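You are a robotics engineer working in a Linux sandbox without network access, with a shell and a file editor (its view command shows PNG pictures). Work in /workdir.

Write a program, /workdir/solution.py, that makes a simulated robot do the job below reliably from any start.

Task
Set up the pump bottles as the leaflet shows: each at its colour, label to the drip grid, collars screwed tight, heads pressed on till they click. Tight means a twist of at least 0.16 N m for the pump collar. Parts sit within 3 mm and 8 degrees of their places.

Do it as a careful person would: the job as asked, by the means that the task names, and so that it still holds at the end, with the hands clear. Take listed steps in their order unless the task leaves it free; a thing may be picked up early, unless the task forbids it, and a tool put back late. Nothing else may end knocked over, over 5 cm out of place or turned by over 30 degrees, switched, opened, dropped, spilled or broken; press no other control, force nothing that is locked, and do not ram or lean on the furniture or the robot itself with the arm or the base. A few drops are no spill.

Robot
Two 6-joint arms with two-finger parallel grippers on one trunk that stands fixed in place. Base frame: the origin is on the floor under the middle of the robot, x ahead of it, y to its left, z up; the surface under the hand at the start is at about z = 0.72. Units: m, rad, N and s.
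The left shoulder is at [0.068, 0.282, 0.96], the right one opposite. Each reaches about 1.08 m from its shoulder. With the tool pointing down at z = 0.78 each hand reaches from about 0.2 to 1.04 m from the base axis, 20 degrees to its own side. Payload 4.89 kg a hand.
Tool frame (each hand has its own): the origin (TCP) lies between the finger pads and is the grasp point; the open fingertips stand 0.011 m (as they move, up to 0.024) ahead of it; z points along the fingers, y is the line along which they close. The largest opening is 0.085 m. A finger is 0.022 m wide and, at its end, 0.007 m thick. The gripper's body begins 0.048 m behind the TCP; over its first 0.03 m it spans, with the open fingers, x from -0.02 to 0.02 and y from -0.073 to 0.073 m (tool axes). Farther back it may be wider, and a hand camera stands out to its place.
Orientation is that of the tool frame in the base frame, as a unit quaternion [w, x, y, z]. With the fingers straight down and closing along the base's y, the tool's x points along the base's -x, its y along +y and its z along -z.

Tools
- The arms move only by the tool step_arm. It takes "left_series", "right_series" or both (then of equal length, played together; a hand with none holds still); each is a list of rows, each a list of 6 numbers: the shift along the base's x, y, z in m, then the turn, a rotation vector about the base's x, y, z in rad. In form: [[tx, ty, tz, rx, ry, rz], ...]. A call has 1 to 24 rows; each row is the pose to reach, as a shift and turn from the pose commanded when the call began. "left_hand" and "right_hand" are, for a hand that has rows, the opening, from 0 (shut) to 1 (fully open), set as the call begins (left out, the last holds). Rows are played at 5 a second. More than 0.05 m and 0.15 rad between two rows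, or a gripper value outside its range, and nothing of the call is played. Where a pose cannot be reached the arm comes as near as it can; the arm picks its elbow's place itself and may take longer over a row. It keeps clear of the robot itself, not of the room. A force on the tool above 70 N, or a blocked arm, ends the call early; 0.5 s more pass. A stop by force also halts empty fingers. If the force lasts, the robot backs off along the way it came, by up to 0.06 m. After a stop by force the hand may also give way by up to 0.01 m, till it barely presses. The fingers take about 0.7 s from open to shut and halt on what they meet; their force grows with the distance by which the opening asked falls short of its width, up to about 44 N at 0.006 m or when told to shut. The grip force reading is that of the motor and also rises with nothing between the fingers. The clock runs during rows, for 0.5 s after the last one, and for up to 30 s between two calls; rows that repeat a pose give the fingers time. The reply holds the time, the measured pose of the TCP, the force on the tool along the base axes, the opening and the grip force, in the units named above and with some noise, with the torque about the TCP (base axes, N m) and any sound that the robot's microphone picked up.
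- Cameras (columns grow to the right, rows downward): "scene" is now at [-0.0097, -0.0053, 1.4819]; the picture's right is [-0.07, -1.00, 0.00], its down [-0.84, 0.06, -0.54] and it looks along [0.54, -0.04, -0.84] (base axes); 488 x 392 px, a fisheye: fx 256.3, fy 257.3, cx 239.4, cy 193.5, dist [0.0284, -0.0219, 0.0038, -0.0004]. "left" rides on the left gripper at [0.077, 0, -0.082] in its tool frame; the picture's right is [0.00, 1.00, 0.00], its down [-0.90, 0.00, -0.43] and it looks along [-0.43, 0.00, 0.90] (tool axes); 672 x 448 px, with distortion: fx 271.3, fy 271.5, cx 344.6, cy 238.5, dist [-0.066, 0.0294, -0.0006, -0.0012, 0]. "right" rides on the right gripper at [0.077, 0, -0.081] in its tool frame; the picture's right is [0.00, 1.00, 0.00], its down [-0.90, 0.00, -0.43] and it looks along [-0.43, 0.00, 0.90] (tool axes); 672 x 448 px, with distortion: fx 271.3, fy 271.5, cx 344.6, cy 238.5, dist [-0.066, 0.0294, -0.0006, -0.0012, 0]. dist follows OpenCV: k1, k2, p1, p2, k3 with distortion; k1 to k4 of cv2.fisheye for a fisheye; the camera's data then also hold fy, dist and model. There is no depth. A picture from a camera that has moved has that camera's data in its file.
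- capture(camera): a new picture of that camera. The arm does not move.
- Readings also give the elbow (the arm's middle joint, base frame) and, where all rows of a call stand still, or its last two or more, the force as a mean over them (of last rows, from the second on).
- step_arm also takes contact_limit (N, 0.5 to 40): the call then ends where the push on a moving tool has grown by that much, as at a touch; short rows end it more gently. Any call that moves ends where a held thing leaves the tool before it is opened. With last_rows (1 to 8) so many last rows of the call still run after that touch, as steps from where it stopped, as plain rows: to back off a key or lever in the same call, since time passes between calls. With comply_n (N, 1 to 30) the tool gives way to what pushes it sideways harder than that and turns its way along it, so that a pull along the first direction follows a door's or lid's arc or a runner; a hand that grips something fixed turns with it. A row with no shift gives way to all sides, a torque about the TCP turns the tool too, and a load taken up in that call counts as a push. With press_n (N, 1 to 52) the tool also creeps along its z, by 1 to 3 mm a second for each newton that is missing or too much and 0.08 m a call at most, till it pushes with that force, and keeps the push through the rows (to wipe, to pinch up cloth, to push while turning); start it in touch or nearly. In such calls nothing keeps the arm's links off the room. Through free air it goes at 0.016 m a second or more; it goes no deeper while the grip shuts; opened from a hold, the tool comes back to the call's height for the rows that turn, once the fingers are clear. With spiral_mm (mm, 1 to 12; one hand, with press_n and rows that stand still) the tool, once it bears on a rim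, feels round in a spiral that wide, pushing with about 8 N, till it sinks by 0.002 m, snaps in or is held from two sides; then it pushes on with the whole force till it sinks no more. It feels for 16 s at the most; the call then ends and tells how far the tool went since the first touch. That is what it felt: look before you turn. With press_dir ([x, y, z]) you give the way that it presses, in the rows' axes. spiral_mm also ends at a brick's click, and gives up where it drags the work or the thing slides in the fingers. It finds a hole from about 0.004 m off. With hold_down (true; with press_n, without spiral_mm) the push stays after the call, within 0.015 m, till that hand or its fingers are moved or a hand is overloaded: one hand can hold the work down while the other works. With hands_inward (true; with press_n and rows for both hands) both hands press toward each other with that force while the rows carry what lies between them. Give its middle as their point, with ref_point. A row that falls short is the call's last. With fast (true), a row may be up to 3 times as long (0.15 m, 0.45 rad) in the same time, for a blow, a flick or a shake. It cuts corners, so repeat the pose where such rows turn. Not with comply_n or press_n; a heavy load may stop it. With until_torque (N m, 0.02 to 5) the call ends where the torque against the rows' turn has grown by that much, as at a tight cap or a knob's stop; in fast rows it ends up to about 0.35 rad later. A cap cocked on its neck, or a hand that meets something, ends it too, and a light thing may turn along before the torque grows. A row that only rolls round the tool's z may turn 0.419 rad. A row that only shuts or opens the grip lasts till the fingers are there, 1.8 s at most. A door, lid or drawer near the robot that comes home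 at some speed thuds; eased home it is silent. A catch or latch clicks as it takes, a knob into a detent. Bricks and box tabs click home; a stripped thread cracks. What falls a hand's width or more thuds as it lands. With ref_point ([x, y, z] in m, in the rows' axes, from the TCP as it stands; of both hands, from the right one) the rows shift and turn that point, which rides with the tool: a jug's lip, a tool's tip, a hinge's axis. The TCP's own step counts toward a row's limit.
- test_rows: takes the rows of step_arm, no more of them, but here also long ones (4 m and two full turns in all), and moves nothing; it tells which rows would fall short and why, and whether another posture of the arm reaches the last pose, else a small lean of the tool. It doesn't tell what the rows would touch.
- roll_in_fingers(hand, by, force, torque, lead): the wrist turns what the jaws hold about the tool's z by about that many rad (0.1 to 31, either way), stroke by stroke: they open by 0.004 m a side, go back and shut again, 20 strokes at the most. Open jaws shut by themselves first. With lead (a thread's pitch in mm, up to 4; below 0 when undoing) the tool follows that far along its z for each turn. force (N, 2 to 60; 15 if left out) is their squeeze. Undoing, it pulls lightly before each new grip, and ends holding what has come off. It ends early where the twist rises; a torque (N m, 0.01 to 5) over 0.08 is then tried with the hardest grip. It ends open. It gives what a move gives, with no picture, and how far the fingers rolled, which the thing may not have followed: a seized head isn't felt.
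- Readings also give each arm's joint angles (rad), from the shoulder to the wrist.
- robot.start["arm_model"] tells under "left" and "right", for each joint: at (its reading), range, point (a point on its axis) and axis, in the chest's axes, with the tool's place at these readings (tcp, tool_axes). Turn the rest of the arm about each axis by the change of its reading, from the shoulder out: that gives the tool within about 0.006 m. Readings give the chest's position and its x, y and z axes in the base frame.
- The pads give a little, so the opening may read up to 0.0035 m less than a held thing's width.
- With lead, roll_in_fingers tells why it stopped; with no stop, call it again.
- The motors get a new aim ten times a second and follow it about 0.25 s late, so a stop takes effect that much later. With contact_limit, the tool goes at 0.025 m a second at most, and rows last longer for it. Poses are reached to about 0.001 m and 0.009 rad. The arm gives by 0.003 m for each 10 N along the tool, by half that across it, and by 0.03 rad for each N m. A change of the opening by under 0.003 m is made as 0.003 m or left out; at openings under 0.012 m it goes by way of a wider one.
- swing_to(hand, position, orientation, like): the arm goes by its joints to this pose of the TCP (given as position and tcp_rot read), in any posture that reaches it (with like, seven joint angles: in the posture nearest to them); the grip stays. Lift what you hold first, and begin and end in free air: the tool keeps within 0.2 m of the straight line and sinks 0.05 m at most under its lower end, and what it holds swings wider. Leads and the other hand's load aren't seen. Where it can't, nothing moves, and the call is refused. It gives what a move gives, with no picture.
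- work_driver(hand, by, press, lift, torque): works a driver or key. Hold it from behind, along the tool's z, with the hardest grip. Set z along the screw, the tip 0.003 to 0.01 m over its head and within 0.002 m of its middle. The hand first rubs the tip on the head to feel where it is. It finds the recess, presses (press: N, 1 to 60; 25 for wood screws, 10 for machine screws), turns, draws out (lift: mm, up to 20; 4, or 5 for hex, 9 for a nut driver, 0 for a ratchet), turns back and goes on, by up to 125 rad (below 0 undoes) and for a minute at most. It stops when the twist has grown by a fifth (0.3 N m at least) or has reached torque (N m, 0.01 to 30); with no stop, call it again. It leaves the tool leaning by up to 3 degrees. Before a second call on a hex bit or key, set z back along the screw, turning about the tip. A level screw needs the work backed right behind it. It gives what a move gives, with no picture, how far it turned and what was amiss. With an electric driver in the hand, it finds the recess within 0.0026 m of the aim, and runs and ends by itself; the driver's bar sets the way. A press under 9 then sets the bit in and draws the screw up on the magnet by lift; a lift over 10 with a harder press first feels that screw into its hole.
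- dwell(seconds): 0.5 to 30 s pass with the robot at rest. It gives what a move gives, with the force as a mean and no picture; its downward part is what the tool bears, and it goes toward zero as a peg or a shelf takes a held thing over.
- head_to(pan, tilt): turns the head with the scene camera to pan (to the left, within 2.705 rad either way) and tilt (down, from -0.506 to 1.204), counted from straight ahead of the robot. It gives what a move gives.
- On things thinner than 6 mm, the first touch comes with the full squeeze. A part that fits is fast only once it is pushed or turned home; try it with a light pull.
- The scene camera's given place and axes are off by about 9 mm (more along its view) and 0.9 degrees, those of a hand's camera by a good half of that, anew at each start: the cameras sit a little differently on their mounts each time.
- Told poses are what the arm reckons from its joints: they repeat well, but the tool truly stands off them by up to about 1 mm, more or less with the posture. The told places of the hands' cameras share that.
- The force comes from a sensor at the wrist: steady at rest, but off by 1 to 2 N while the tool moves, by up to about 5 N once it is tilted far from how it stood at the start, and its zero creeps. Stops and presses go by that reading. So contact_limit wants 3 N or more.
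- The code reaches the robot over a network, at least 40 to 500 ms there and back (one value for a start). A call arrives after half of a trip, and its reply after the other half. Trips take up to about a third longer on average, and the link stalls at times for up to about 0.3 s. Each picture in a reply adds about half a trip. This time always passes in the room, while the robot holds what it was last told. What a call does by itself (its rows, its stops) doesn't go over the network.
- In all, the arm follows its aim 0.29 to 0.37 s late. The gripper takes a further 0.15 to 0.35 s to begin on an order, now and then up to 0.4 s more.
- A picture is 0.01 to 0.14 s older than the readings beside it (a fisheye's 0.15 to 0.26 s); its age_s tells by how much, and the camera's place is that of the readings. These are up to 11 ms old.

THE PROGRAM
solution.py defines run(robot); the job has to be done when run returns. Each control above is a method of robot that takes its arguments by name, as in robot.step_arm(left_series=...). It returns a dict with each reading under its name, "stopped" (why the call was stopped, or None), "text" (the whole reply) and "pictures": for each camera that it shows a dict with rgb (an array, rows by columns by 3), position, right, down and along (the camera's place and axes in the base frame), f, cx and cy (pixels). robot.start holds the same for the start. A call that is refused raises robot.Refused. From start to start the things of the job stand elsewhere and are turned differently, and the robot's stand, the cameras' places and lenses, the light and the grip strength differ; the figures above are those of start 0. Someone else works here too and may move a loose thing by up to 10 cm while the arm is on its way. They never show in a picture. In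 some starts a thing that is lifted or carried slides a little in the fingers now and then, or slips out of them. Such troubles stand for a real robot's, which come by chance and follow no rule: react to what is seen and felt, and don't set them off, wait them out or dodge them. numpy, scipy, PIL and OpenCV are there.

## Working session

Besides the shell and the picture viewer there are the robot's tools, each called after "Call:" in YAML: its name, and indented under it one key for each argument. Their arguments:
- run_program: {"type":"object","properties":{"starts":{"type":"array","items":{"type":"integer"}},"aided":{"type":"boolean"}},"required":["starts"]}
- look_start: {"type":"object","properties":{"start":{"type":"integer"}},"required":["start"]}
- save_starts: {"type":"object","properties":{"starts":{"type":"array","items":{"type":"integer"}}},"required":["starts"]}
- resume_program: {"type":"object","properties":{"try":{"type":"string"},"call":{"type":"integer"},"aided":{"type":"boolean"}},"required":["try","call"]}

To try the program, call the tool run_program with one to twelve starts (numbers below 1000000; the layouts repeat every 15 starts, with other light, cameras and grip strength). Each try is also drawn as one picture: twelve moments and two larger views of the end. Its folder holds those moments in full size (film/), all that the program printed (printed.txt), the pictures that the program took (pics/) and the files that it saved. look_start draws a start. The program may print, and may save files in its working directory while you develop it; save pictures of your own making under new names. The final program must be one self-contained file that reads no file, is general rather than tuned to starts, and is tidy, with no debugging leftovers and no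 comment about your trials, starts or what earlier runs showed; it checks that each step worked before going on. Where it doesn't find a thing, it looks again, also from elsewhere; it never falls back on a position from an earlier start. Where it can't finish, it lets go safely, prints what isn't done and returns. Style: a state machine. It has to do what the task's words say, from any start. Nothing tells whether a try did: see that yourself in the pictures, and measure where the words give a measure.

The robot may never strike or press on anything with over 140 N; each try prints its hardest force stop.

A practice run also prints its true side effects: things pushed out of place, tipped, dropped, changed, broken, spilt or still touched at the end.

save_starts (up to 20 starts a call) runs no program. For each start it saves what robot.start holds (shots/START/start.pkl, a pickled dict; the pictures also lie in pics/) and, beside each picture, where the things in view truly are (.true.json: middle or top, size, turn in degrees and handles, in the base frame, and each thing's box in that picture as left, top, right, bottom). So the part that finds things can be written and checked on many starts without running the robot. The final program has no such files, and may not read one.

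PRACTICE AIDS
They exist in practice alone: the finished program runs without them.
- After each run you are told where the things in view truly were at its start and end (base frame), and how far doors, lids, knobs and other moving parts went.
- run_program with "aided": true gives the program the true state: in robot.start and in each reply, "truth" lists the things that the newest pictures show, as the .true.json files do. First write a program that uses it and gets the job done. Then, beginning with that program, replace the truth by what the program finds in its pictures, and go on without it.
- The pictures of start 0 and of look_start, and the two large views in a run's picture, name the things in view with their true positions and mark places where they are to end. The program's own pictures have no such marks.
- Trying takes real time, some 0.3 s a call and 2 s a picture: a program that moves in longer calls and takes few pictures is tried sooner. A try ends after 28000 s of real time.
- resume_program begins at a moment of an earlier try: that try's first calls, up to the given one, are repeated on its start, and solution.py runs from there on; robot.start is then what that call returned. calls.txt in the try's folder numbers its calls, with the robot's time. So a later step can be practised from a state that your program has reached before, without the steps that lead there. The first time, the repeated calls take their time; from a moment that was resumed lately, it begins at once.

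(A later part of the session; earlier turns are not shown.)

View /workdir/runs/052_start103/film.png

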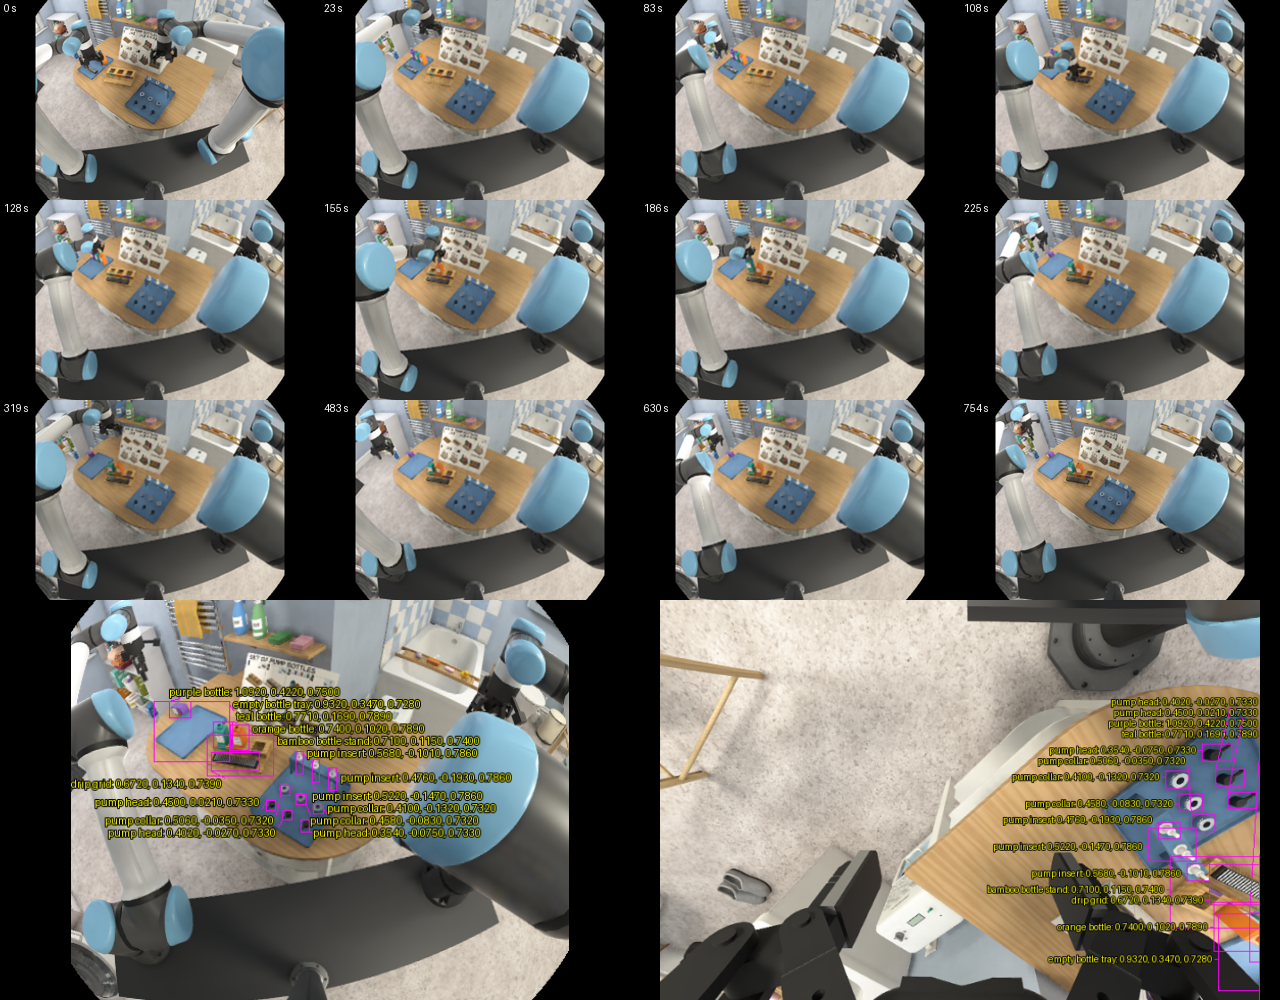

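```bash
cd /workdir && cat src/f_job.py
```

```text
# ----------------------------------------------------------------------------------------------
# How each kind of thing is taken, and where it goes
# ----------------------------------------------------------------------------------------------

@dataclass(eq=False)
class Kind:
    """Lengths are in mm and angles in degrees; of several choices the first are liked best."""
    name: str
    shape: Shape
    look: Look
    tumbled: Tumbled
    period: float           # the turn after which it looks the same
    width: float            # between the pads
    tips: tuple             # how far above its origin the fingertips stay: low, or high enough for a tray's rim
    headings: tuple         # of the tool, in the thing's frame
    lift: float             # how far it is drawn straight up
    entry: float            # how far above its seat it begins to go on or in
    loose_at: float = 0     # how far above its seat it may stop while it isn't fastened
    tilts: tuple = (0, 5, -5, 10, -10, 15, 20, 25, 30, 35, 40)
    offsets: tuple = (0,)   # of the grip, along its x axis
    seen: float = 0.5       # the share of its edges that tells that it is at its seat

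    def grip(self, heading=90, tilt=0, tips=None):
        """The tool's pose in the thing's frame."""
        axes, slope = tool_axes(heading * DEG, tilt * DEG), np.sin(tilt * DEG)
        point = EZ * ((tips or self.tips[0]) + 11 * abs(slope)) + turn(EZ * heading * DEG) @ EX * 9 * slope
        return Pose(point * MM - axes[:, 2] * fingertip(self.width * MM), axes)

    def spins(self, step):
        """The turns, in its own frame, after which it looks the same."""
        return [Pose().spun(spin * DEG) for spin in np.arange(0, 360, max(self.period, step))]

    def rolled(self, pose):
        """The poses that look different to which it can roll between the pads."""
        return [pose @ Pose().spun(spin * DEG) for spin in (range(-40, 41, 10) if self.period == 360 else (0,))]

    def turned_like(self, pose, other):
        """Of the poses that look the same, the one that is turned most like the other."""
        change = (other.inverse() @ pose).yaw
        return pose @ Pose().spun(wrap(change, self.period * DEG) - change)


ROUND = 0.01
GRID_KIND = Kind("drip grid", GRID, GRID_LOOK, GRID_TUMBLED, period=180, width=36, tips=(7, 11.7), headings=(180,),
                 lift=30, entry=4.6, tilts=(0, 10, -10, 20, -20, 30, -30, 40, -40, -50), offsets=(0, 40, -40, 78, -78))
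BOTTLE_KINDS = {
    colour: Kind(f"{colour} bottle", BOTTLE, bottle_look(colour), bottle_tumbled(colour), period=360, width=24,
                 tips=(99.5,), headings=(130, 115, 145, 100, 160, 85, 175, 70, 190, 45, 215), lift=30,
                 entry=STAND_TOP - STAND_FLOOR, tilts=tuple(range(20, 66, 5))) for colour in COLOURS}
INSERT_KIND = Kind("insert", INSERT, INSERT_LOOK, INSERT_TUMBLED, period=ROUND, width=14, tips=(4.5,), headings=(90,),
                   lift=95, entry=84, seen=0.66)
COLLAR_KIND = Kind("collar", COLLAR_TOP, COLLAR_LOOK, COLLAR_TUMBLED, period=ROUND, width=32, tips=(3, 11.9),
                   headings=(90,), lift=25, entry=STEM_TOP - COLLAR_SEAT, loose_at=THREAD_START - COLLAR_SEAT)
HEAD_KIND = Kind("head", HEAD, HEAD_LOOK, HEAD_TUMBLED, period=360, width=21, tips=(2, 12.5),
                 headings=(90, 75, 105, 60, 120), lift=25, entry=STEM_TOP - HEAD_SEAT, loose_at=5)
KINDS = (GRID_KIND, *BOTTLE_KINDS.values(), INSERT_KIND, COLLAR_KIND, HEAD_KIND)


@dataclass(eq=False)
class Thing:
    kind: Kind
    pose: Pose
    astray: bool = False    # it doesn't stand upright on a floor
    views: tuple = ()       # in which it was last seen from near
    in_the_way: bool = False

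    @property
    def shape(self):
        return self.kind.tumbled.shape if self.astray else self.kind.shape

    @property
    def middle(self):
        return self.pose.at(self.shape.middle)

    @property
    def skin(self):
        return self.pose.at(self.shape.skin)

    def distance(self, other):
        return np.linalg.norm(self.middle - other.middle)

    def fit(self, views, screens):
        if self.astray:
            tumbled = self.kind.tumbled
            return ranked([tumbled.fit_level(self.pose, views, screens), tumbled.fit(self.pose, views, screens)])[0]
        return fit_shape(self.kind.look.shape, self.pose, views, standing(self.pose, height=2 * MM), screens=screens)


@dataclass(eq=False)
class Step:
    """One thing to be put in its place. The place is in the stand's frame, the seat is that far above it (mm)."""
    name: str
    kind: Kind
    place: Pose
    height: float = 0.0
    fastened: bool = False
    done: bool = False

    @property
    def seat(self):
        return self.place.raised(self.height * MM)


def leaflet_steps(tab_colours):
    pockets = {colour: Pose(np.array([x, POCKET_Y, STAND_FLOOR]) * MM) for colour, x in zip(tab_colours, POCKET_X)}
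    steps = [Step("drip grid in its frame", GRID_KIND, Pose(np.array([0, GRID_Y, STAND_FLOOR]) * MM))]
    steps += [Step(f"{colour} bottle at its tab", BOTTLE_KINDS[colour], place) for colour, place in pockets.items()]
    for kind, height, how in ((INSERT_KIND, BOTTLE_HEIGHT, "in"), (COLLAR_KIND, COLLAR_SEAT, "tight on"),
                              (HEAD_KIND, HEAD_SEAT, "clicked onto")):
        steps += [Step(f"{kind.name} {how} the {colour} bottle", kind, place, height)
                  for colour, place in pockets.items()]
    return steps


LYING, UPTURNED = 50 * DEG, 130 * DEG     # the leans from which a thing counts as such
RIGHTING_TILTS = (45, 60, 30, -60, -45, -75)


def gape(width):
    """The opening with which the fingers come and go."""
    return width + 9 * MM


@dataclass(eq=False)
class Plan:
    """A way to take a thing."""
    cost: float
    pose: Pose          # of the thing, turned as it will be seated
    grip: Pose          # the tool's pose in the thing's frame
    width: float        # between the pads
    rest: Pose = None   # how it is to stand on a floor, if it can't go straight to its seat
    leeway: object = 0  # the level shift, if any, that brings it out from under the rack
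    room: float = None  # around the hand as it takes the thing

    @property
    def take(self):
        return self.pose @ self.grip


class Planner:
    """Chooses how to take one kind of thing to a seat, among these obstacles and not at the shunned poses."""

    def __init__(self, kind, seat, obstacles, shunned):
        self.kind, self.seat, self.shunned = kind, seat, shunned
        self.trays = [pose for shape, pose in obstacles if shape is TRAY]
        self.points = np.vstack([pose.at(shape.skin) for shape, pose in obstacles])

    def clearance(self, opening, tool, leeway=0):
        """The least room, up to 20 mm, that the hand and the wrist have on the way to a pose and from it."""
        gripper, joints = gripper_shape(round(opening, 3), True), Posture(tool).joints
        points = self.points[self.points[:, 2] > gripper.lowest(tool)]
        rooms = [min(cdist(points, joints).min(initial=1), joints[:, 2].min() - TRAY_Z) - JOINT_RADIUS,
                 tool.at(gripper.skin[gripper.skin[:, 2] < -15 * MM])[:, 2].min() - TRAY_Z]
        points, out = points[np.linalg.norm(points - tool.p, axis=1) < 0.2], tool.shifted(leeway)
        way = (tool, backed(tool, 0.015).shifted(leeway / 2), backed(out, 0.03), backed(out, 0.06),
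               out.raised(0.04), out.raised(0.08))
        return min(rooms + [-gripper.depth(pose.local(points)).max(initial=-20 * MM) for pose in way])

    def covered(self, shape, pose):
        """Whether something stands in the way of lifting a thing straight up."""
        skin = pose.at(shape.skin)
        above = self.points[self.points[:, 2] > skin[:, 2].max() + 30 * MM]
        return cdist(above[:, :2], skin[:, :2]).min(initial=1) < 3 * MM

    def usual_ways(self, pose):
        """Grips with which a thing that is about upright goes straight to its seat."""
        kind = self.kind
        choices = map(enumerate, (kind.headings, kind.tilts, kind.tips))
        for (h, heading), (t, tilt), (k, tips) in itertools.product(*choices):
            for offset, spin in itertools.product(kind.offsets, kind.spins(15)):
                grip = kind.grip(heading, tilt, tips).shifted(EX * offset * MM)
                yield Plan(0.4 * h + 0.5 * t + 6 * k + abs(offset) / 5, pose @ spin, grip, kind.width * MM)

    def righting_ways(self, pose):
        """Grips with which a thing that lies can be stood up, or one that stands on its head laid down."""
        tips = self.kind.tips[:1]
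        if pose.lean > UPTURNED:
            yield from self.ways(pose, {30: -60, -60: 30}, tips)
        elif self.kind is not INSERT_KIND:
            yield from self.ways(pose, {tilt: tilt for tilt in RIGHTING_TILTS}, tips)
        else:
            for plan in self.ways(pose, {tilt: tilt for tilt in RIGHTING_TILTS}, tips):
                for spin in self.kind.spins(30):
                    yield Plan(plan.cost, pose @ spin, spin.inverse() @ plan.grip, plan.width)

    def shifting_ways(self, pose):
        """Grips with which a thing can only be moved, as it is, to where there is more room."""
        kind = self.kind
        if LYING < pose.lean < UPTURNED:
            tilts = {tilt + side: tilt for tilt in (0, 15, 30, -15, -30, 40, 50) for side in (-90, 90)}
            yield from self.ways(pose, tilts, np.arange(kind.tips[0], kind.shape.low[2] / MM, -30))
        elif kind not in (INSERT_KIND, GRID_KIND):
            yield from self.ways(pose, {tilt: tilt for tilt in (0, 15, 30, 40, -30, -45, -55, -62)}, kind.tips)

    def ducking_ways(self, pose):
        """Slanting grips with which a thing can be drawn out from under the rack."""
        for plan in self.shifting_ways(pose):
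            slant = plan.take.R[:, 2] * (1, 1, 0)
            if np.linalg.norm(slant) > 0.4:
                yield replace(plan, leeway=-unit(slant) * 60 * MM)

    def ways(self, pose, tilts, all_tips):
        """Grips on a thing in any pose. The tilts lead from the tool's tilt on the thing to that at putting it down."""
        kind, shape = self.kind, self.kind.tumbled.shape
        frame, headings = upturned(shape) if pose.lean > UPTURNED else Pose(), range(0, 360, 15)
        if LYING < pose.lean < UPTURNED:
            level = np.arctan2(pose.R[2, 1], pose.R[2, 0]) / DEG
            headings = [level + aside for aside in (0, 180, -25, 25, 155, 205)] + [0, 90, 180, 270]
        corners = lattice((-11, 11), (-20, 20), fingertip(kind.width * MM) / MM) * MM
        for heading, (t, tilt), tips in itertools.product(headings, enumerate(tilts), all_tips):
            take = pose @ frame @ kind.grip(heading, tilt, tips)
            take = take.raised(max(shape.lowest(pose) + 1.5 * MM - take.at(corners)[:, 2].min(), 0))
            if take.R[2, 2] < -0.3 and reachable(take, 0):
                for grip, width in self.pinch(pose.inverse() @ take):
                    rest = Pose(R=tool_axes(0, tilts[tilt] * DEG)) @ grip.inverse()
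                    rest = rest.shifted(-np.r_[rest.at(shape.middle)[:2], shape.lowest(rest)])
                    awkward = rest.at(shape.middle)[2] + np.linalg.norm(grip.p - shape.middle) / 3
                    yield Plan(0.3 * t + 10 * abs(take.R[2, 1]) + awkward / (5 * MM), pose, grip, width, rest)

    def pinch(self, grip):
        """The grip centred on what lies between the pads, and the width of that; nothing if they can't hold it."""
        tip = fingertip(self.kind.width * MM) / MM
        points = lattice(np.arange(-11, 12, 2), np.arange(-40, 40, 0.5), tip - np.arange(0, 30, 1.5)) * MM
        met = points[self.kind.tumbled.shape.depth(grip.at(points)) > -0.25 * MM]
        if len(met):
            first, last = (met[np.abs(met[:, 1] - y) < 0.7 * MM].mean(0) for y in (met[:, 1].min(), met[:, 1].max()))
            width = np.ptp(met[:, 1])
            widest = self.kind.width + 1.5 if self.kind.loose_at else 50
            if self.kind.width - 1.5 < width / MM < widest and unit(last - first)[1] > 0.95:
                yield grip @ Pose(EY * (first + last) / 2), width

    def best(self, ways):
        """The best of the ways that the arm can follow, with room for the hand, or None."""
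        kind, plans = self.kind, []
        for plan in ways:
            take, put = plan.take, self.seat @ plan.grip
            if reachable(take, kind.lift * MM) and (plan.rest or reachable(put, (kind.entry + 10) * MM)):
                failures = sum(take.distance(other) < 4 * MM and take.angle(other) < 0.4 for other in self.shunned)
                plan.cost += abs(Posture(take).roll) + 4 * failures
                plans.append(plan)
        while plans:
            plan = min(plans, key=lambda plan: plan.cost)
            if plan.room is None:
                plan.room = self.clearance(gape(plan.width), plan.take, plan.leeway)
                plan.cost += max(12 - plan.room / MM, 0) ** 2 / 8
                if plan.room > 0:
                    continue
            elif self.layby(plan) if plan.rest else self.clearance(gape(plan.width), self.seat @ plan.grip) > 1 * MM:
                return plan
            plans.remove(plan)
        return None

    def onward(self, pose):
        """The best way to bring the thing from this pose to its seat, or nearer to standing upright."""
        return self.best(self.usual_ways(pose) if pose.lean < LYING else self.righting_ways(pose))

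    def aside(self, pose):
        return self.best(self.shifting_ways(pose))

    def plan(self, pose):
        lifting = None if self.covered(self.kind.tumbled.shape, pose) else self.onward(pose) or self.aside(pose)
        return lifting or self.best(self.ducking_ways(pose))

    def layby(self, plan):
        """A pose in a tray in which the thing can be put down and from which it can be taken again, or None."""
        spots = np.reshape([tray.at(lattice((-70, -35, 0, 35, 70), (-90, -45, 0, 45, 90), 4) * MM)
                            for tray in self.trays], (-1, 3))
        choices = []
        for spot, room in zip(spots, cdist(spots[:, :2], self.points[:, :2]).min(1)):
            for pose in (Pose.upright(*spot, yaw * DEG) @ plan.rest for yaw in range(0, 360, 30)):
                put = pose @ plan.grip
                if room > 40 * MM and reachable(put, 0.1):
                    cost = 8 * np.linalg.norm(spot - SHOULDER) - 25 * min(room, 0.08) + 0.3 * abs(Posture(put).roll)
                    choices.append((cost, pose))
        for _, pose in sorted(choices, key=lambda choice: choice[0])[:120]:
            if self.clearance(gape(plan.width), pose @ plan.grip) > 6 * MM and self.onward(pose):
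                return pose
        return None

    def free_shifts(self, shape, pose):
        """The level shifts in which a thing runs into nothing, those that lead into the open first."""
        middle = pose.at(shape.middle)
        points = self.points[np.linalg.norm(self.points - middle, axis=1) < 0.2]
< truncated lines 286-642 >
...t in fits), key=pose.distance), pose)
        moved = thing.pose.distance(pose) > 6 * MM or thing.pose.angle(pose) > 12 * DEG
        return State.APPROACH if moved else State.GRASP

    def sweep(self):
        """The hand has no room to take the thing: push it into the open with the shut fingertips."""
        arm, thing = self.arm, self.thing
        way = self.planner().sweep(thing.shape, thing.pose)
        if way is None:
            return State.MAKE_ROOM
        start, end = way
        self.hover(start, 0)
        free = arm.move(backed(start, 0.03), stride=8 * MM, contact_limit=5)
        if free and arm.move(start, stride=3 * MM, contact_limit=4):
            arm.move(end, stride=4 * MM, contact_limit=6)
            thing.pose = thing.pose.shifted(arm.pose.p - start.p)
            arm.move(arm.pose.shifted(unit(start.p - end.p) * 4 * MM), rest=0)
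        arm.move(backed(arm.pose, 0.04), stride=0.01)
        return State.LOOK_AROUND

    def make_room(self):
        """The thing can't be pushed either: carry a neighbour that hems it in to a free place."""
        hemmed = self.thing
        for thing in sorted(self.loose, key=hemmed.distance):
            if thing is not hemmed and cdist(thing.skin, hemmed.skin).min() < 40 * MM:
                self.step, self.thing = self.waiting(thing.kind)[0], thing
                if self.planner().aside(thing.pose):
                    thing.in_the_way = True
                    return State.APPROACH
        print(f"No way to take the {hemmed.kind.name} where it is.")
        return State.SURVEY

    def grasp(self):
        """Look again from just above the thing; then come down, shut the fingers and lift it."""
        arm, thing, kind, plan = self.arm, self.thing, self.thing.kind, self.plan
        take = thing.pose @ plan.grip
        free = arm.move(backed(take, 0.03).shifted(plan.leeway), stride=8 * MM, contact_limit=5)
        view = arm.look()
        near, both = (thing.fit(views, self.obstacles()) for views in ([view], [*thing.views, view]))
        thing.views = ()
        if free and near.support > 0.5 and both.support > 0.5 and both.pose.distance(thing.pose) < 6 * MM:
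            thing.pose = kind.turned_like(both.pose, thing.pose)
            sag = min((z - thing.pose.p[2] for z in kind.look.floors), key=abs)
            thing.pose = thing.pose.raised(0.7 * sag if abs(sag) < 1.5 * MM and not thing.astray else 0)
            take = thing.pose @ plan.grip
            free = arm.move(take, stride=4 * MM, contact_limit=5)
            if free:
                plan.grip, self.taken_at = thing.pose.inverse() @ arm.pose, arm.pose.shifted(plan.leeway)
                arm.set_fingers(0)
                self.holding = self.still_holding()
                if self.holding:
                    arm.move(self.taken_at.raised(kind.lift * MM), stride=15 * MM, rest=0)
                    return State.CARRY if self.still_holding() else State.RECOVER
                arm.set_fingers(gape(plan.width))
        if not free:
            self.shunned.append(take)
        arm.move(backed(arm.pose, 0.04).shifted(plan.leeway))
        return State.APPROACH

    def set_down(self):
        """Put the thing into a tray, turned up if it had fallen, from where it can be taken the usual way."""
        arm, thing, plan = self.arm, self.thing, self.plan
        layby = self.planner().layby(plan)
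        if layby is None:
            return State.PUT_BACK
        self.travel(self.over(layby @ plan.grip))
        if not self.still_holding():
            return State.RECOVER
        before = plan.grip
        self.follow_load(arm.look())
        if plan.grip.angle(before) > 8 * DEG:
            return State.SET_DOWN
        put = layby @ plan.grip
        arm.move(put.raised(0.02))
        free_push = arm.push
        arm.move(put.raised(-5 * MM), stride=2 * MM, contact_limit=4)
        arm.ease(free_push)
        arm.set_fingers(gape(plan.width))
        self.holding = thing.in_the_way = False
        thing.pose, thing.astray = layby, layby.lean > 10 * DEG
        arm.move(backed(arm.pose, 0.04), stride=0.01)
        return State.CHOOSE

    def carry(self):
        """Bring the thing high over its seat and see whether the stand is still there."""
        if self.plan.rest:
            return State.SET_DOWN
        self.travel(self.over(self.stand @ self.step.seat @ self.plan.grip))
        if not self.still_holding():
            return State.RECOVER
        view, before = self.arm.look(), self.stand
        self.follow_load(view)
        if not self.follow_stand(view):
            return State.SURVEY
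        return State.SEAT if self.stand.distance(before) < 15 * MM else State.CARRY

    def seat(self):
        """Line the thing up just over its seat, lower it until it touches, and let go if it is in."""
        arm, kind = self.arm, self.step.kind
        above = (self.stand @ self.step.seat @ self.plan.grip).raised((kind.entry + 10) * MM)
        if not arm.move(above, stride=10 * MM, contact_limit=8):
            return State.CARRY
        view, before = arm.look(), self.stand
        self.follow_load(view)
        if not self.follow_stand(view) or self.stand.distance(before) > 6 * MM:
            return State.CARRY
        seat = self.seat_in(self.step, view, self.load())
        put = seat @ self.plan.grip
        arm.move(put.raised((kind.entry + 3) * MM), stride=4 * MM)
        free_push = arm.push

        def stands_proud(height=max(kind.loose_at, 1.5)):
            return (arm.pose.p[2] - put.p[2]) / MM > height + 2

        if kind.entry > 20:
            arm.move(put.raised((kind.loose_at + 6) * MM), stride=4 * MM, rest=0, contact_limit=4)
        if not arm.reply["stopped"]:
            arm.move(put.raised(-3 * MM), stride=1 * MM, contact_limit=4)
        if stands_proud() and self.visits[State.SEAT] > 1 and self.still_holding():
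            arm.rest(press_n=8, press_dir=DOWN, spiral_mm=2)
        if kind is HEAD_KIND and not stands_proud(kind.entry):
            self.step.fastened = self.work_on(seat, put)
        if not self.still_holding():
            return State.RECOVER
        if stands_proud():
            arm.move(arm.pose.raised(put.p[2] + (kind.entry + 10) * MM - arm.pose.p[2]), stride=10 * MM)
            return State.SEAT
        arm.ease(free_push)
        arm.set_fingers(gape(self.plan.width))
        self.holding = self.thing.astray = False
        return State.VERIFY

    def verify(self):
        """Look at what was done. A collar or a head is never taken off again: the bottle would come with it."""
        step, kind = self.step, self.step.kind
        self.arm.move(backed(self.arm.pose, 0.04), stride=0.02, rest=0)
        seat, fit = self.examine(step)
        if fit.support < kind.seen:
            self.thing.pose, step.fastened = seat, False
            return State.LOOK_AROUND
        pose = self.thing.pose = kind.turned_like(fit.pose, seat)
        down = pose.p[2] + pose.lean * kind.shape.high[0] < seat.p[2] + 3.5 * MM
        if kind is HEAD_KIND and abs(wrap(pose.yaw - seat.yaw)) > 4.5 * DEG:
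            self.thing.pose = Pose.upright(*seat.p[:2], pose.p[2], pose.yaw)
            return State.ALIGN
        if kind.loose_at:
            self.thing.pose = seat.raised(pose.p[2] - seat.p[2])
            if not (step.fastened and down):
                step.fastened = False
                return State.TIGHTEN if kind is COLLAR_KIND else State.PRESS
            if not self.collar().fastened:
                return State.RETIGHTEN
        elif not down or pose.level_distance(seat) > 2.2 * MM or pose.angle(seat) > 6 * DEG:
            return State.APPROACH
        step.done = True
        self.loose.remove(self.thing)
        self.visits.clear()
        self.shunned.clear()
        return State.CHOOSE

    # ---- fastening

    def tighten(self):
        """Run the collar down in strokes with a light grip, slowly near its seat, then twist it tight."""
        arm, collar = self.arm, self.thing.pose
        if not self.straddle(collar):
            return State.VERIFY
        height = arm.pose.p[2]
        quick = (collar.p[2] - (self.stand @ self.step.seat).p[2] - 1.6 * MM) / THREAD_LEAD
        turned = 0.0
        while turned < 36 and not self.step.fastened:
            arm.roll(STROKE_END - arm.wrist, height - arm.pose.p[2])
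            arm.move(Pose((*collar.p[:2], height), arm.pose.R))
            free_push, free_twist = arm.push, arm.twist
            arm.set_fingers(COLLAR_TOUCHED)
            seated = False
            while not seated and arm.wrist > 0.2 - STROKE_END:
                start = arm.wrist
                angle = min(start + STROKE_END, quick - turned if turned < quick - 0.1 else 0.9)
                sink = angle * THREAD_LEAD + (1 * MM if arm.push - free_push < 2 else 0)
                ran = arm.roll(-angle, -sink, 0.4 if turned < quick - 0.1 else 0.04, until_torque=0.08)
                turned += start - arm.wrist
                seated = not ran or arm.twist - free_twist > 0.12
            if seated:
                self.step.fastened = self.twist_tight(free_push, free_twist)
                turned += 1
            height = arm.pose.p[2]
            arm.ease(free_push)
            arm.set_fingers(COLLAR_FREE)
        return State.VERIFY

    def straddle(self, collar):
        """Lower the open fingers around a collar on its bottle; tells whether they got there."""
        take = collar.raised(1 * MM) @ COLLAR_KIND.grip()
        self.arm.move(take.raised(0.05), opening=COLLAR_FREE, rest=0)
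        return self.arm.move(take, stride=5 * MM, contact_limit=5)

    def twist_tight(self, free_push, free_twist):
        """With the hardest grip, bearing down to steady the stand, turn in small steps; tells whether it is tight."""
        arm = self.arm
        arm.set_fingers(0)
        arm.move(arm.pose.raised(-GIVE * np.clip(7 - arm.push + free_push, 0, 7)))
        for _ in range(25):
            twist = arm.twist - free_twist
            if twist > TIGHT or arm.wrist < -2.95:
                break
            arm.roll(-0.012 if twist > 0.1 else -0.02)
        return arm.twist - free_twist > TIGHT

    def work_on(self, seat, put):
        """Press the held head onto its stem, easing it on with slight twists; tells whether it clicked."""
        arm, twists = self.arm, np.outer((1, 1, 0, -1, -1, 0) * 2, (0, 0, 0, 0, 0, 0.08))
        self.collar().fastened = False
        arm.rest(4, press_n=10, press_dir=DOWN)
        for force in (15, 18, 18, 20, 20, 22):
            if not arm.heard_click and arm.pose.p[2] > put.p[2] - 1 * MM:
                arm.step(twists, press_n=force, press_dir=DOWN, ref_point=(seat.p - arm.pose.p).tolist())
        return arm.heard_click

    def align(self):
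        """Turn the head on its stem until its spout faces the grid."""
        arm, head = self.arm, self.thing.pose
        self.collar().fastened = False
        take = head.raised(2 * MM) @ HEAD_KIND.grip()
        arm.move(take.raised(0.025), opening=gape(HEAD_KIND.width * MM))
        if arm.move(take, stride=4 * MM, contact_limit=5):
            arm.set_fingers(0)
            arm.roll(wrap(self.stand.yaw - head.yaw), pace=0.06, until_torque=0.15)
            arm.set_fingers(gape(HEAD_KIND.width * MM))
        return State.VERIFY

    def press(self):
        """Push the head home with the shut fingertips, harder and harder until it clicks."""
        arm, reach = self.arm, HEAD.high[2] + fingertip(0)
        self.collar().fastened = False
        touch = Pose(self.thing.pose.at(EZ * reach), tool_axes(self.stand.yaw + np.pi / 2))
        home = (self.stand @ self.step.seat).p[2] + reach
        arm.move(touch.raised(0.025), rest=0)
        arm.move(touch.raised(6 * MM), opening=0, rest=5)
        free_push = arm.push
        arm.move(touch.raised(-4 * MM), stride=2 * MM, contact_limit=4)
        for force in (20, 30, 40, 52):
            if not self.step.fastened:
                arm.rest(6, press_n=force)
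                self.step.fastened = arm.heard_click or arm.pose.p[2] < home + 1.5 * MM
        arm.ease(free_push)
        return State.VERIFY

    def retighten(self):
        """Work on a head can jolt its collar loose: twist the collar tight once more."""
        arm, collar = self.arm, self.collar()
        height = (self.stand @ collar.seat).p[2]
        if self.straddle(Pose.upright(*self.thing.pose.p[:2], height, self.stand.yaw + 10 * DEG)):
            free_push = arm.push
            collar.fastened = self.twist_tight(free_push, arm.twist)
            arm.ease(free_push)
            arm.set_fingers(COLLAR_FREE)
        return State.VERIFY

    # ---- troubles and the end

    def recover(self):
        """After a stopped move: go on with what is still held, else see where it has got to."""
        arm = self.arm
        arm.rest()
        dropped = self.holding and not self.still_holding()
        if dropped and arm.opening > 3 * MM:
            return State.PUT_BACK
        if dropped:
            self.holding = False
            self.thing.pose = arm.pose @ self.plan.grip.inverse()
            if self.thing.pose.level_distance(self.stand @ self.step.seat) < 15 * MM:
                return State.VERIFY
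        elif not self.holding and self.plan:
            arm.set_fingers(max(arm.opening, gape(self.plan.width)))
        arm.move(within_reach(arm.pose.raised(0.04).shifted(self.plan.leeway if self.plan else 0)), stride=0.02)
        return State.CARRY if self.holding else State.LOOK_AROUND if dropped else State.SURVEY

    def put_back(self):
        """The thing has shifted in the fingers or has nowhere to go: lower it where it was taken, and let go."""
        arm = self.arm
        self.shunned.append(self.taken_at)
        self.travel(within_reach(self.taken_at.raised((self.thing.kind.lift + 30) * MM)))
        arm.move(self.taken_at.raised(-4 * MM), stride=3 * MM, contact_limit=4)
        arm.set_fingers(gape(max(arm.opening, self.plan.width)))
        self.holding = False
        arm.move(backed(arm.pose, 0.04), stride=0.01)
        return State.LOOK_AROUND

    def inspect(self):
        """See that the grid and the heads are still there, and take the hand away."""
        self.thing = None
        for step in self.steps:
            if step.kind in (GRID_KIND, HEAD_KIND) and self.examine(step)[1].support < step.kind.seen:
                step.done = step.fastened = False
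                return State.SURVEY
        self.arm.move(within_reach(self.arm.pose.raised(CLEAR_Z - self.arm.pose.p[2])))
        return State.DONE

    def give_up(self):
        """Put back what is held and take the hand away."""
        arm = self.arm
        if self.holding:
            self.put_back()
        elif self.plan:
            arm.set_fingers(max(arm.opening, gape(self.plan.width)))
        arm.move(within_reach(arm.pose.raised(max(CLEAR_Z - arm.pose.p[2], 0.04))))
        return State.DONE


def run(robot):
    Job(robot).run()
```

```bash
cd /workdir && sed -n 280,645p src/f_job.py
```

```text
        return None

    def free_shifts(self, shape, pose):
        """The level shifts in which a thing runs into nothing, those that lead into the open first."""
        middle = pose.at(shape.middle)
        points = self.points[np.linalg.norm(self.points - middle, axis=1) < 0.2]

        def overlap(shift):
            return shape.depth(pose.local(points - shift)).max(initial=-1)

        def gain(shift):
            return cdist([middle + shift + EZ * 40 * MM], points).min(initial=0.09) - 0.2 * np.linalg.norm(shift)

        shifts = [turn(EZ * way * DEG) @ EX * length * MM for way in range(0, 360, 15) for length in (25, 45, 70)]
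        allowed = max(overlap(0) + 0.5 * MM, -4 * MM)
        shifts = [shift for shift in shifts if all(overlap(shift * k / 10) < allowed for k in range(1, 11))]
        return sorted(shifts, key=gain, reverse=True)

    def sweep(self, shape, pose):
        """The poses between which the shut fingertips can push a low thing into the open, or None."""
        skin, alone = pose.at(shape.skin), Planner(self.kind, self.seat, [(shape, pose)], [])
        shifts = self.free_shifts(shape, pose)[:16] if np.ptp(skin[:, 2]) < 60 * MM else []
        for share, shift in itertools.product((0.5, 0.3, 0.7, 0.1, 0.9), shifts):
            ahead = unit(shift)
            across = skin @ np.cross(EZ, ahead)
            lane = skin[np.abs(across - across.min() - share * np.ptp(across)) < 4 * MM]
            back = np.r_[lane[(lane @ ahead).argmin(), :2], max(skin[:, 2].min(), TRAY_Z) + 4 * MM]
            for gap, tilt, aside in itertools.product((20, 16, 12), (0, 15, -15, 30, -30), (0, 180, 90, -90)):
                tip = back - ahead * gap * MM + EZ * 11 * MM * np.sin(abs(tilt) * DEG)
                axes = tool_axes(np.arctan2(ahead[1], ahead[0]) + aside * DEG, tilt * DEG)
                start = Pose(tip, axes) @ Pose(-EZ * fingertip(0))
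                end = start.shifted(shift + ahead * (gap - 10) * MM)
                rooms = (planner.clearance(0, tool) for planner, tool in ((alone, start), (self, start), (self, end)))
                if reachable(start, 0.04) and reachable(end, 0.04) and all(room > 2.5 * MM for room in rooms):
                    return start, end
        return None


DOWN = [0, 0, -1]
CLEAR_Z = 1.08                  # of the TCP, above everything on the table
TABLE_CIRCLE = (0.7, 0.1), 0.6  # the part of the table that the arm can serve
MOST_VISITS = 12                # of one state for one step
TIGHT = 0.27                    # N m, with a margin over the twist that is asked
COLLAR_FREE = 42 * MM           # the opening at which the fingers turn around a collar,
COLLAR_TOUCHED = 30 * MM        # and that at which they grip it lightly
STROKE_END = 2.6                # of the wrist's last joint, either way


class State(enum.Enum):
    PARK = enum.auto()
    SURVEY = enum.auto()
    CALIBRATE = enum.auto()
    TAKE_STOCK = enum.auto()
    CHOOSE = enum.auto()
    LOOK_AROUND = enum.auto()
    APPROACH = enum.auto()
    SWEEP = enum.auto()
    MAKE_ROOM = enum.auto()
    GRASP = enum.auto()
    SET_DOWN = enum.auto()
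    CARRY = enum.auto()
    SEAT = enum.auto()
    VERIFY = enum.auto()
    TIGHTEN = enum.auto()
    ALIGN = enum.auto()
    PRESS = enum.auto()
    RETIGHTEN = enum.auto()
    RECOVER = enum.auto()
    PUT_BACK = enum.auto()
    INSPECT = enum.auto()
    GIVE_UP = enum.auto()
    DONE = enum.auto()


class Job:
    """Each state has the method of its name, which returns the next state."""

    def __init__(self, robot):
        self.robot, self.arm = robot, Arm(robot, "left")
        self.visits = Counter()
        self.views = []         # of the last survey
        self.stand = None       # its pose
        self.furniture = []     # shapes and poses of the trays and the leaflet
        self.holes = []         # of the rack: where inserts were seen to hang, the latest first
        self.loose = []         # the things that lie about
        self.steps = []
        self.step = None        # the one in hand
        self.thing = None       # the thing for that step
        self.plan = None        # how that thing is taken
        self.holding = False
        self.taken_at = None    # the tool's pose as it took what it holds
        self.shunned = []       # poses of the tool at which a grasp failed

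    def run(self):
        state = State.PARK
        while state is not State.DONE:
            self.visits[state] += 1
            if self.visits[state] > MOST_VISITS:
                state = State.GIVE_UP
            try:
                state = getattr(self, state.name.lower())()
            except (Stopped, self.robot.Refused) as trouble:
                print(f"Interrupted in {state.name}: {trouble}")
                state = State.DONE if state is State.GIVE_UP else State.RECOVER
        undone = [step.name for step in self.steps if not step.done] if self.steps else ["all; the stand wasn't found"]
        print("Not done: " + "; ".join(undone) if undone else "The pump bottles are set up.")

    # ---- what is known

    def assembly(self):
        """The stand with all that is in its place."""
        return Assembly([(STAND, Pose())] + [(step.kind.shape, step.seat) for step in self.steps if step.done])

    def rack(self):
        """Its shape and pose, once both its outer holes are known."""
        for a, b in itertools.combinations(self.holes, 2):
            if abs(np.linalg.norm(a - b) / MM - RACK_SPAN) < 4:
                return [(RACK, Pose.upright(*(a + b) / 2, np.arctan2(b[1] - a[1], b[0] - a[0])))]
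        return []

    def around(self):
        """The shapes and poses of what isn't part of the stand, without the thing being worked on."""
        others = [(thing.shape, thing.pose) for thing in self.loose if thing is not self.thing]
        return self.furniture + self.rack() + others

    def obstacles(self):
        return [(shape, self.stand @ place) for shape, place in self.assembly().parts] + self.around()

    def load(self):
        return [(self.thing.shape, self.arm.pose @ self.plan.grip.inverse())] if self.holding else []

    def planner(self):
        return Planner(self.step.kind, self.stand @ self.step.seat, self.obstacles(), self.shunned)

    def safe_height(self, tool):
        """The height of the TCP at which the hand and its load pass over what stands on their way to a pose."""
        way, top = np.linspace(self.arm.pose.p, tool.p, 12), TRAY_Z + BOTTLE_HEIGHT * MM
        for shape, pose in self.obstacles():
            points = pose.at(shape.skin)
            if shape is LEAFLET:
                points = points[cdist(points[:, :2], way[:, :2]).min(1) < 0.1]
            top = points[:, 2].max(initial=top)
        carried = [(shape, self.plan.grip.inverse()) for shape, _ in self.load()]
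        carried.append((gripper_shape(0.03, True), Pose()))
        lowest = min(shape.lowest(Pose(R=at.R) @ place) for at in (tool, self.arm.pose) for shape, place in carried)
        return top + 25 * MM - lowest

    def over(self, tool):
        """The pose at the safe height, or where it is if that is higher, as far as the arm reaches."""
        return within_reach(tool.raised(max(self.safe_height(tool) - tool.p[2], 0)))

    def travel(self, goal, **options):
        self.arm.travel(goal, self.safe_height(goal), **options)

    def hover(self, tool, opening):
        """Go to where the fingers can come down to a pose."""
        self.travel(within_reach(backed(tool, max(self.safe_height(tool) - tool.p[2], 0.04))), opening=opening)

    def collar(self):
        """The step of the collar on the bottle that is being worked on."""
        return next(step for step in self.steps if step.kind is COLLAR_KIND and step.place is self.step.place)

    def still_holding(self):
        return abs(self.arm.opening - self.plan.width) < 4 * MM

    def waiting(self, kind):
        return [step for step in self.steps if step.kind is kind and not step.done]

    def missing(self, kind):
        """How many things of a kind are needed and not known."""
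        return len(self.waiting(kind)) - sum(thing.kind is kind for thing in self.loose)

    def search(self, kind, views, centre, radius, fallen=False, hints=()):
        """Add the missing things of a kind that stand within a circle, and on request those that have fallen there."""
        if not self.missing(kind):
            return
        fits = find(kind.look, views, centre, radius, self.obstacles())
        found = [(fit.support + 0.1, Thing(kind, fit.pose)) for fit in fits]
        if fallen and sum(fit.support > 0.8 for fit in fits) < self.missing(kind):
            fits = kind.tumbled.find(views, centre, radius, self.obstacles(), [*hints, *(fit.pose for fit in fits)])
            found += [(fit.support, Thing(kind, fit.pose, astray=True)) for fit in fits]
            found.sort(key=lambda rated: -rated[0])
        for _, thing in found:
            if self.missing(kind) and all(thing.distance(other) > 15 * MM for other in self.loose):
                self.loose.append(thing)
                if kind is INSERT_KIND and not thing.astray:
                    self.holes.insert(0, thing.pose.p)

    def follow_stand(self, view):
        """Bring the stand's pose up to date; tells whether it was seen."""
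        look, hiding = replace(STAND_LOOK, shape=self.assembly(), support=0.5), self.around() + self.load()
        fits = [fit_shape(look.shape, self.stand, [view], standing(self.stand), screens=hiding)]
        if fits[0].support < 0.76 or fits[0].count < 150:
            fits = find(look, [view], self.stand.p, 0.15, hiding, hints=[fits[0].pose])
        if fits:
            self.stand = Pose.upright(*fits[0].pose.p, fits[0].pose.yaw)
        return bool(fits)

    def follow_load(self, view):
        """Bring the grip up to date: the thing may have slid, swung or rolled between the pads."""
        (shape, held), = self.load()
        ahead, across, along = self.arm.pose.R.T
        pads = self.arm.pose.at(EZ * 18 * MM)

        def fit(pose, play, reaches):
            return fit_shape(shape, pose, [view], [
                slide(ahead, max(play, 0.7) * MM), slide(across, 0.5 * MM), slide(along, play * MM),
                swing(across, pads, 1.5 * play * DEG), swing(ahead, pads, 0.3 * DEG),
                swing(pose.R[:, 2], pose.p, 5 * DEG)], reaches)

        def best_near(poses):
            searches = (0.7, (5, 3, 2, 1.5)), (2.5, (9, 6, 4, 2, 1.5))
            return max((fit(pose, *search) for pose in poses for search in searches), key=lambda other: other.support)

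        best, moved = fit(held, 0.25, (3, 2, 1.5)), best_near(self.thing.kind.rolled(held))
        if moved.support > best.support + 0.08:
            best = moved
        if best.support < 0.65:
            swung = best_near(Pose(pads, turn(across * angle * DEG)) @ held.shifted(along * slip * MM - pads)
                              for angle in range(-48, 49, 8) for slip in (0, 4))
            swung = best_near(self.thing.kind.rolled(swung.pose))
            if swung.support > best.support + 0.15:
                best = swung
        if best.support > 0.4:
            self.plan.grip = best.pose.inverse() @ self.arm.pose

    def seat_in(self, step, view, screens):
        """Where a step's thing belongs; a bottle has a little play in its pocket."""
        place = self.stand @ step.place
        stack = [(other.kind.shape, Pose(EZ * other.height * MM)) for other in self.steps
                 if other.done and other.place is step.place and other is not step]
        if stack:
            others = [(shape, pose) for shape, pose in self.obstacles() if pose.level_distance(place) > 5 * MM]
            fit = fit_shape(Assembly(stack), place, [view], standing(place, 0.7 * MM, 0.2 * MM), (3, 2, 1.5),
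                            others + screens)
            if fit.support > 0.5 and fit.pose.distance(place) < 2.5 * MM:
                place = Pose(fit.pose.p, place.R)
        return place.raised(step.height * MM)

    def examine(self, step):
        """Look for a step's thing at or a little above its seat, from other sides too if need be."""
        kind, sightings = step.kind, []
        for heading in (90, 130, 50):
            above = Pose((self.stand @ step.seat).p, tool_axes(self.stand.yaw + heading * DEG))
            self.travel(self.over(above), opening=FULL_OPENING)
            view = self.arm.look()
            self.follow_stand(view)
            seat = self.stand @ step.seat
            seat = self.seat_in(step, view, [(kind.shape, seat), (kind.shape, seat.raised(kind.loose_at * MM))])
            hiding = [(shape, pose.raised(-1.2 * MM)) for shape, pose in self.obstacles()
                      if shape is not kind.shape or pose.distance(seat) > 5 * MM]
            poses = [seat, *(seat @ other for other in QUARTER_TURNS)] if kind.shape is BOTTLE else kind.rolled(seat)
            for pose in (pose.raised(height * MM) for pose in poses for height in (0, 4.5, 9)):
                freedoms = standing(pose, 0.2 * MM, 3 * MM) + [swing(axis, pose.p, 0.5 * DEG) for axis in (EX, EY)]
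                sightings.append((seat, fit_shape(kind.shape, pose, [view], freedoms, screens=hiding)))
            if max(fit.support for _, fit in sightings) > kind.seen + 0.05:
                break
        return max(sightings, key=lambda sighting: sighting[1].evidence)

    # ---- getting to know the table

    def park(self):
        spare = Arm(self.robot, "right")
        spare.move(spare.pose.raised(1.1 - spare.pose.p[2]), Pose((0.35, -0.55, 1.1), spare.pose.R))
        return State.SURVEY

    def survey(self):
        """Take pictures of the whole table, each time from other places, and find the stand in them."""
        aside = (0, 10, -8)[(self.visits[State.SURVEY] - 1) % 3]
        self.views = []
        for radius, tilt, bearings in ((0.58, 0, (5, -25, -55)), (0.78, 15, (-55, -25, 5))):
            for bearing in (np.array(bearings) + aside) * DEG:
                point = (*(SHOULDER + turn(EZ * bearing) @ EX * radius)[:2], CLEAR_Z)
                self.arm.travel(Pose(point, tool_axes(bearing, tilt * DEG)), CLEAR_Z,
                                opening=None if self.holding else FULL_OPENING)
                self.views.append(self.arm.look())
                self.views[-1].screens += self.load()
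        look, freedoms = replace(STAND_LOOK, shape=self.assembly()), standing if self.steps else adrift
        fits = [fit for view in self.views for fit in find(look, [view], *TABLE_CIRCLE, freedoms=freedoms)]
        if not fits:
            return State.SURVEY
        pose = ranked(fits)[0].pose
        self.stand = Pose.upright(*pose.p[:2], TABLE_Z, pose.yaw)
        return State.CALIBRATE if not self.steps else State.CARRY if self.holding else State.TAKE_STOCK

    def calibrate(self):
        """Look at the stand from several sides to learn how the camera sits, and read its tabs."""
        close = []
        for heading, tilt in ((160, 0), (90, 25), (25, 0), (90, -10)):
            middle = self.stand.at(EZ * 25 * MM)
            self.travel(self.arm.vantage(middle, self.stand.yaw + heading * DEG, tilt * DEG, 0.24))
            close.append(self.arm.look())
        fit = calibrate_mount(self.views + close, self.stand)
        if fit.support < 0.65:
            return State.SURVEY
        self.stand, self.arm.mount = fit.pose, close[0].mount
        tabs = self.stand.at(np.array(TABS) * MM)
        self.steps = leaflet_steps(max(itertools.permutations(COLOURS), key=lambda colours: sum(
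            view.feature(colour, tab).sum() for view in close for colour, tab in zip(colours, tabs))))
        return State.TAKE_STOCK

    def take_stock(self):
        """Find all else in the survey's pictures; at a second try also what has fallen."""
        self.loose, self.thing = [], None
        self.furniture = [(look.shape, fit.pose) for look, number in ((TRAY_LOOK, 2), (LEAFLET_LOOK, 1))
                          for fit in find(look, self.views, *TABLE_CIRCLE)[:number]]
        for kind in KINDS:
            self.search(kind, self.views, *TABLE_CIRCLE)
        if self.step is None and self.visits[State.TAKE_STOCK] == 1 and any(map(self.missing, KINDS)):
            return State.SURVEY
        for kind in KINDS:
            self.search(kind, self.views, *TABLE_CIRCLE, fallen=True)
        return State.CHOOSE

    def look_around(self):
        """It isn't known where or how the thing lies: look at its last known place from three sides."""
        kind, last, middle = self.thing.kind, self.thing.pose, np.r_[self.thing.middle[:2], TABLE_Z + 30 * MM]
        self.loose, self.thing = [thing for thing in self.loose if thing is not self.thing], None
        bearing = Posture(Pose(middle, tool_axes(0))).bearing
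        bearing += (0, 25, -25)[(self.visits[State.LOOK_AROUND] - 1) % 3] * DEG
        views = []
        for aside in (-100, 0, 100):
            self.travel(self.over(self.arm.vantage(middle, bearing + aside * DEG, 0, 0.28)), opening=FULL_OPENING)
            views.append(self.arm.look())
        self.follow_stand(min(views, key=lambda view: view.camera.level_distance(self.stand)))
        self.search(kind, views, middle, 0.24, fallen=True, hints=[last])
        for thing in self.loose:
            if not thing.views and np.linalg.norm((thing.middle - middle)[:2]) < 0.08:
                thing.views = views
        return State.CHOOSE

    # ---- taking a thing to its place

    def choose(self):
        """Take the leaflet's next step with the nearest thing that it can use, or first with one that has fallen."""
        waiting = [step for step in self.steps if not step.done]
        if not waiting:
            return State.INSPECT
        pairs = [(step, thing) for step in waiting for thing in self.loose
                 if thing.kind is step.kind and step.kind.shape is waiting[0].kind.shape]
        if not pairs:
            return State.SURVEY
        self.step, self.thing = min(pairs, key=lambda pair: np.linalg.norm(pair[1].pose.p - SHOULDER) - pair[1].astray)
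        return State.APPROACH

    def approach(self):
        """Hover over the thing and see whether it is still there."""
        thing, kind = self.thing, self.thing.kind
        if thing.astray and not thing.views:
            return State.LOOK_AROUND
        self.plan = self.planner().aside(thing.pose) if thing.in_the_way else self.planner().plan(thing.pose)
        if self.plan is None:
            return State.SWEEP if thing.views else State.LOOK_AROUND
        pose = self.plan.pose
        self.hover(self.plan.take.shifted(self.plan.leeway), gape(self.plan.width))
        if thing.astray:
            thing.pose = pose
            return State.GRASP
        thing.views = [self.arm.look()]
        fits = find(kind.look, thing.views, pose.p, 0.13, self.obstacles(), hints=[pose])
        if not fits:
            return State.LOOK_AROUND
        thing.pose = kind.turned_like(min((fit.pose for fit in fits), key=pose.distance), pose)
        moved = thing.pose.distance(pose) > 6 * MM or thing.pose.angle(pose) > 12 * DEG
        return State.APPROACH if moved else State.GRASP
```

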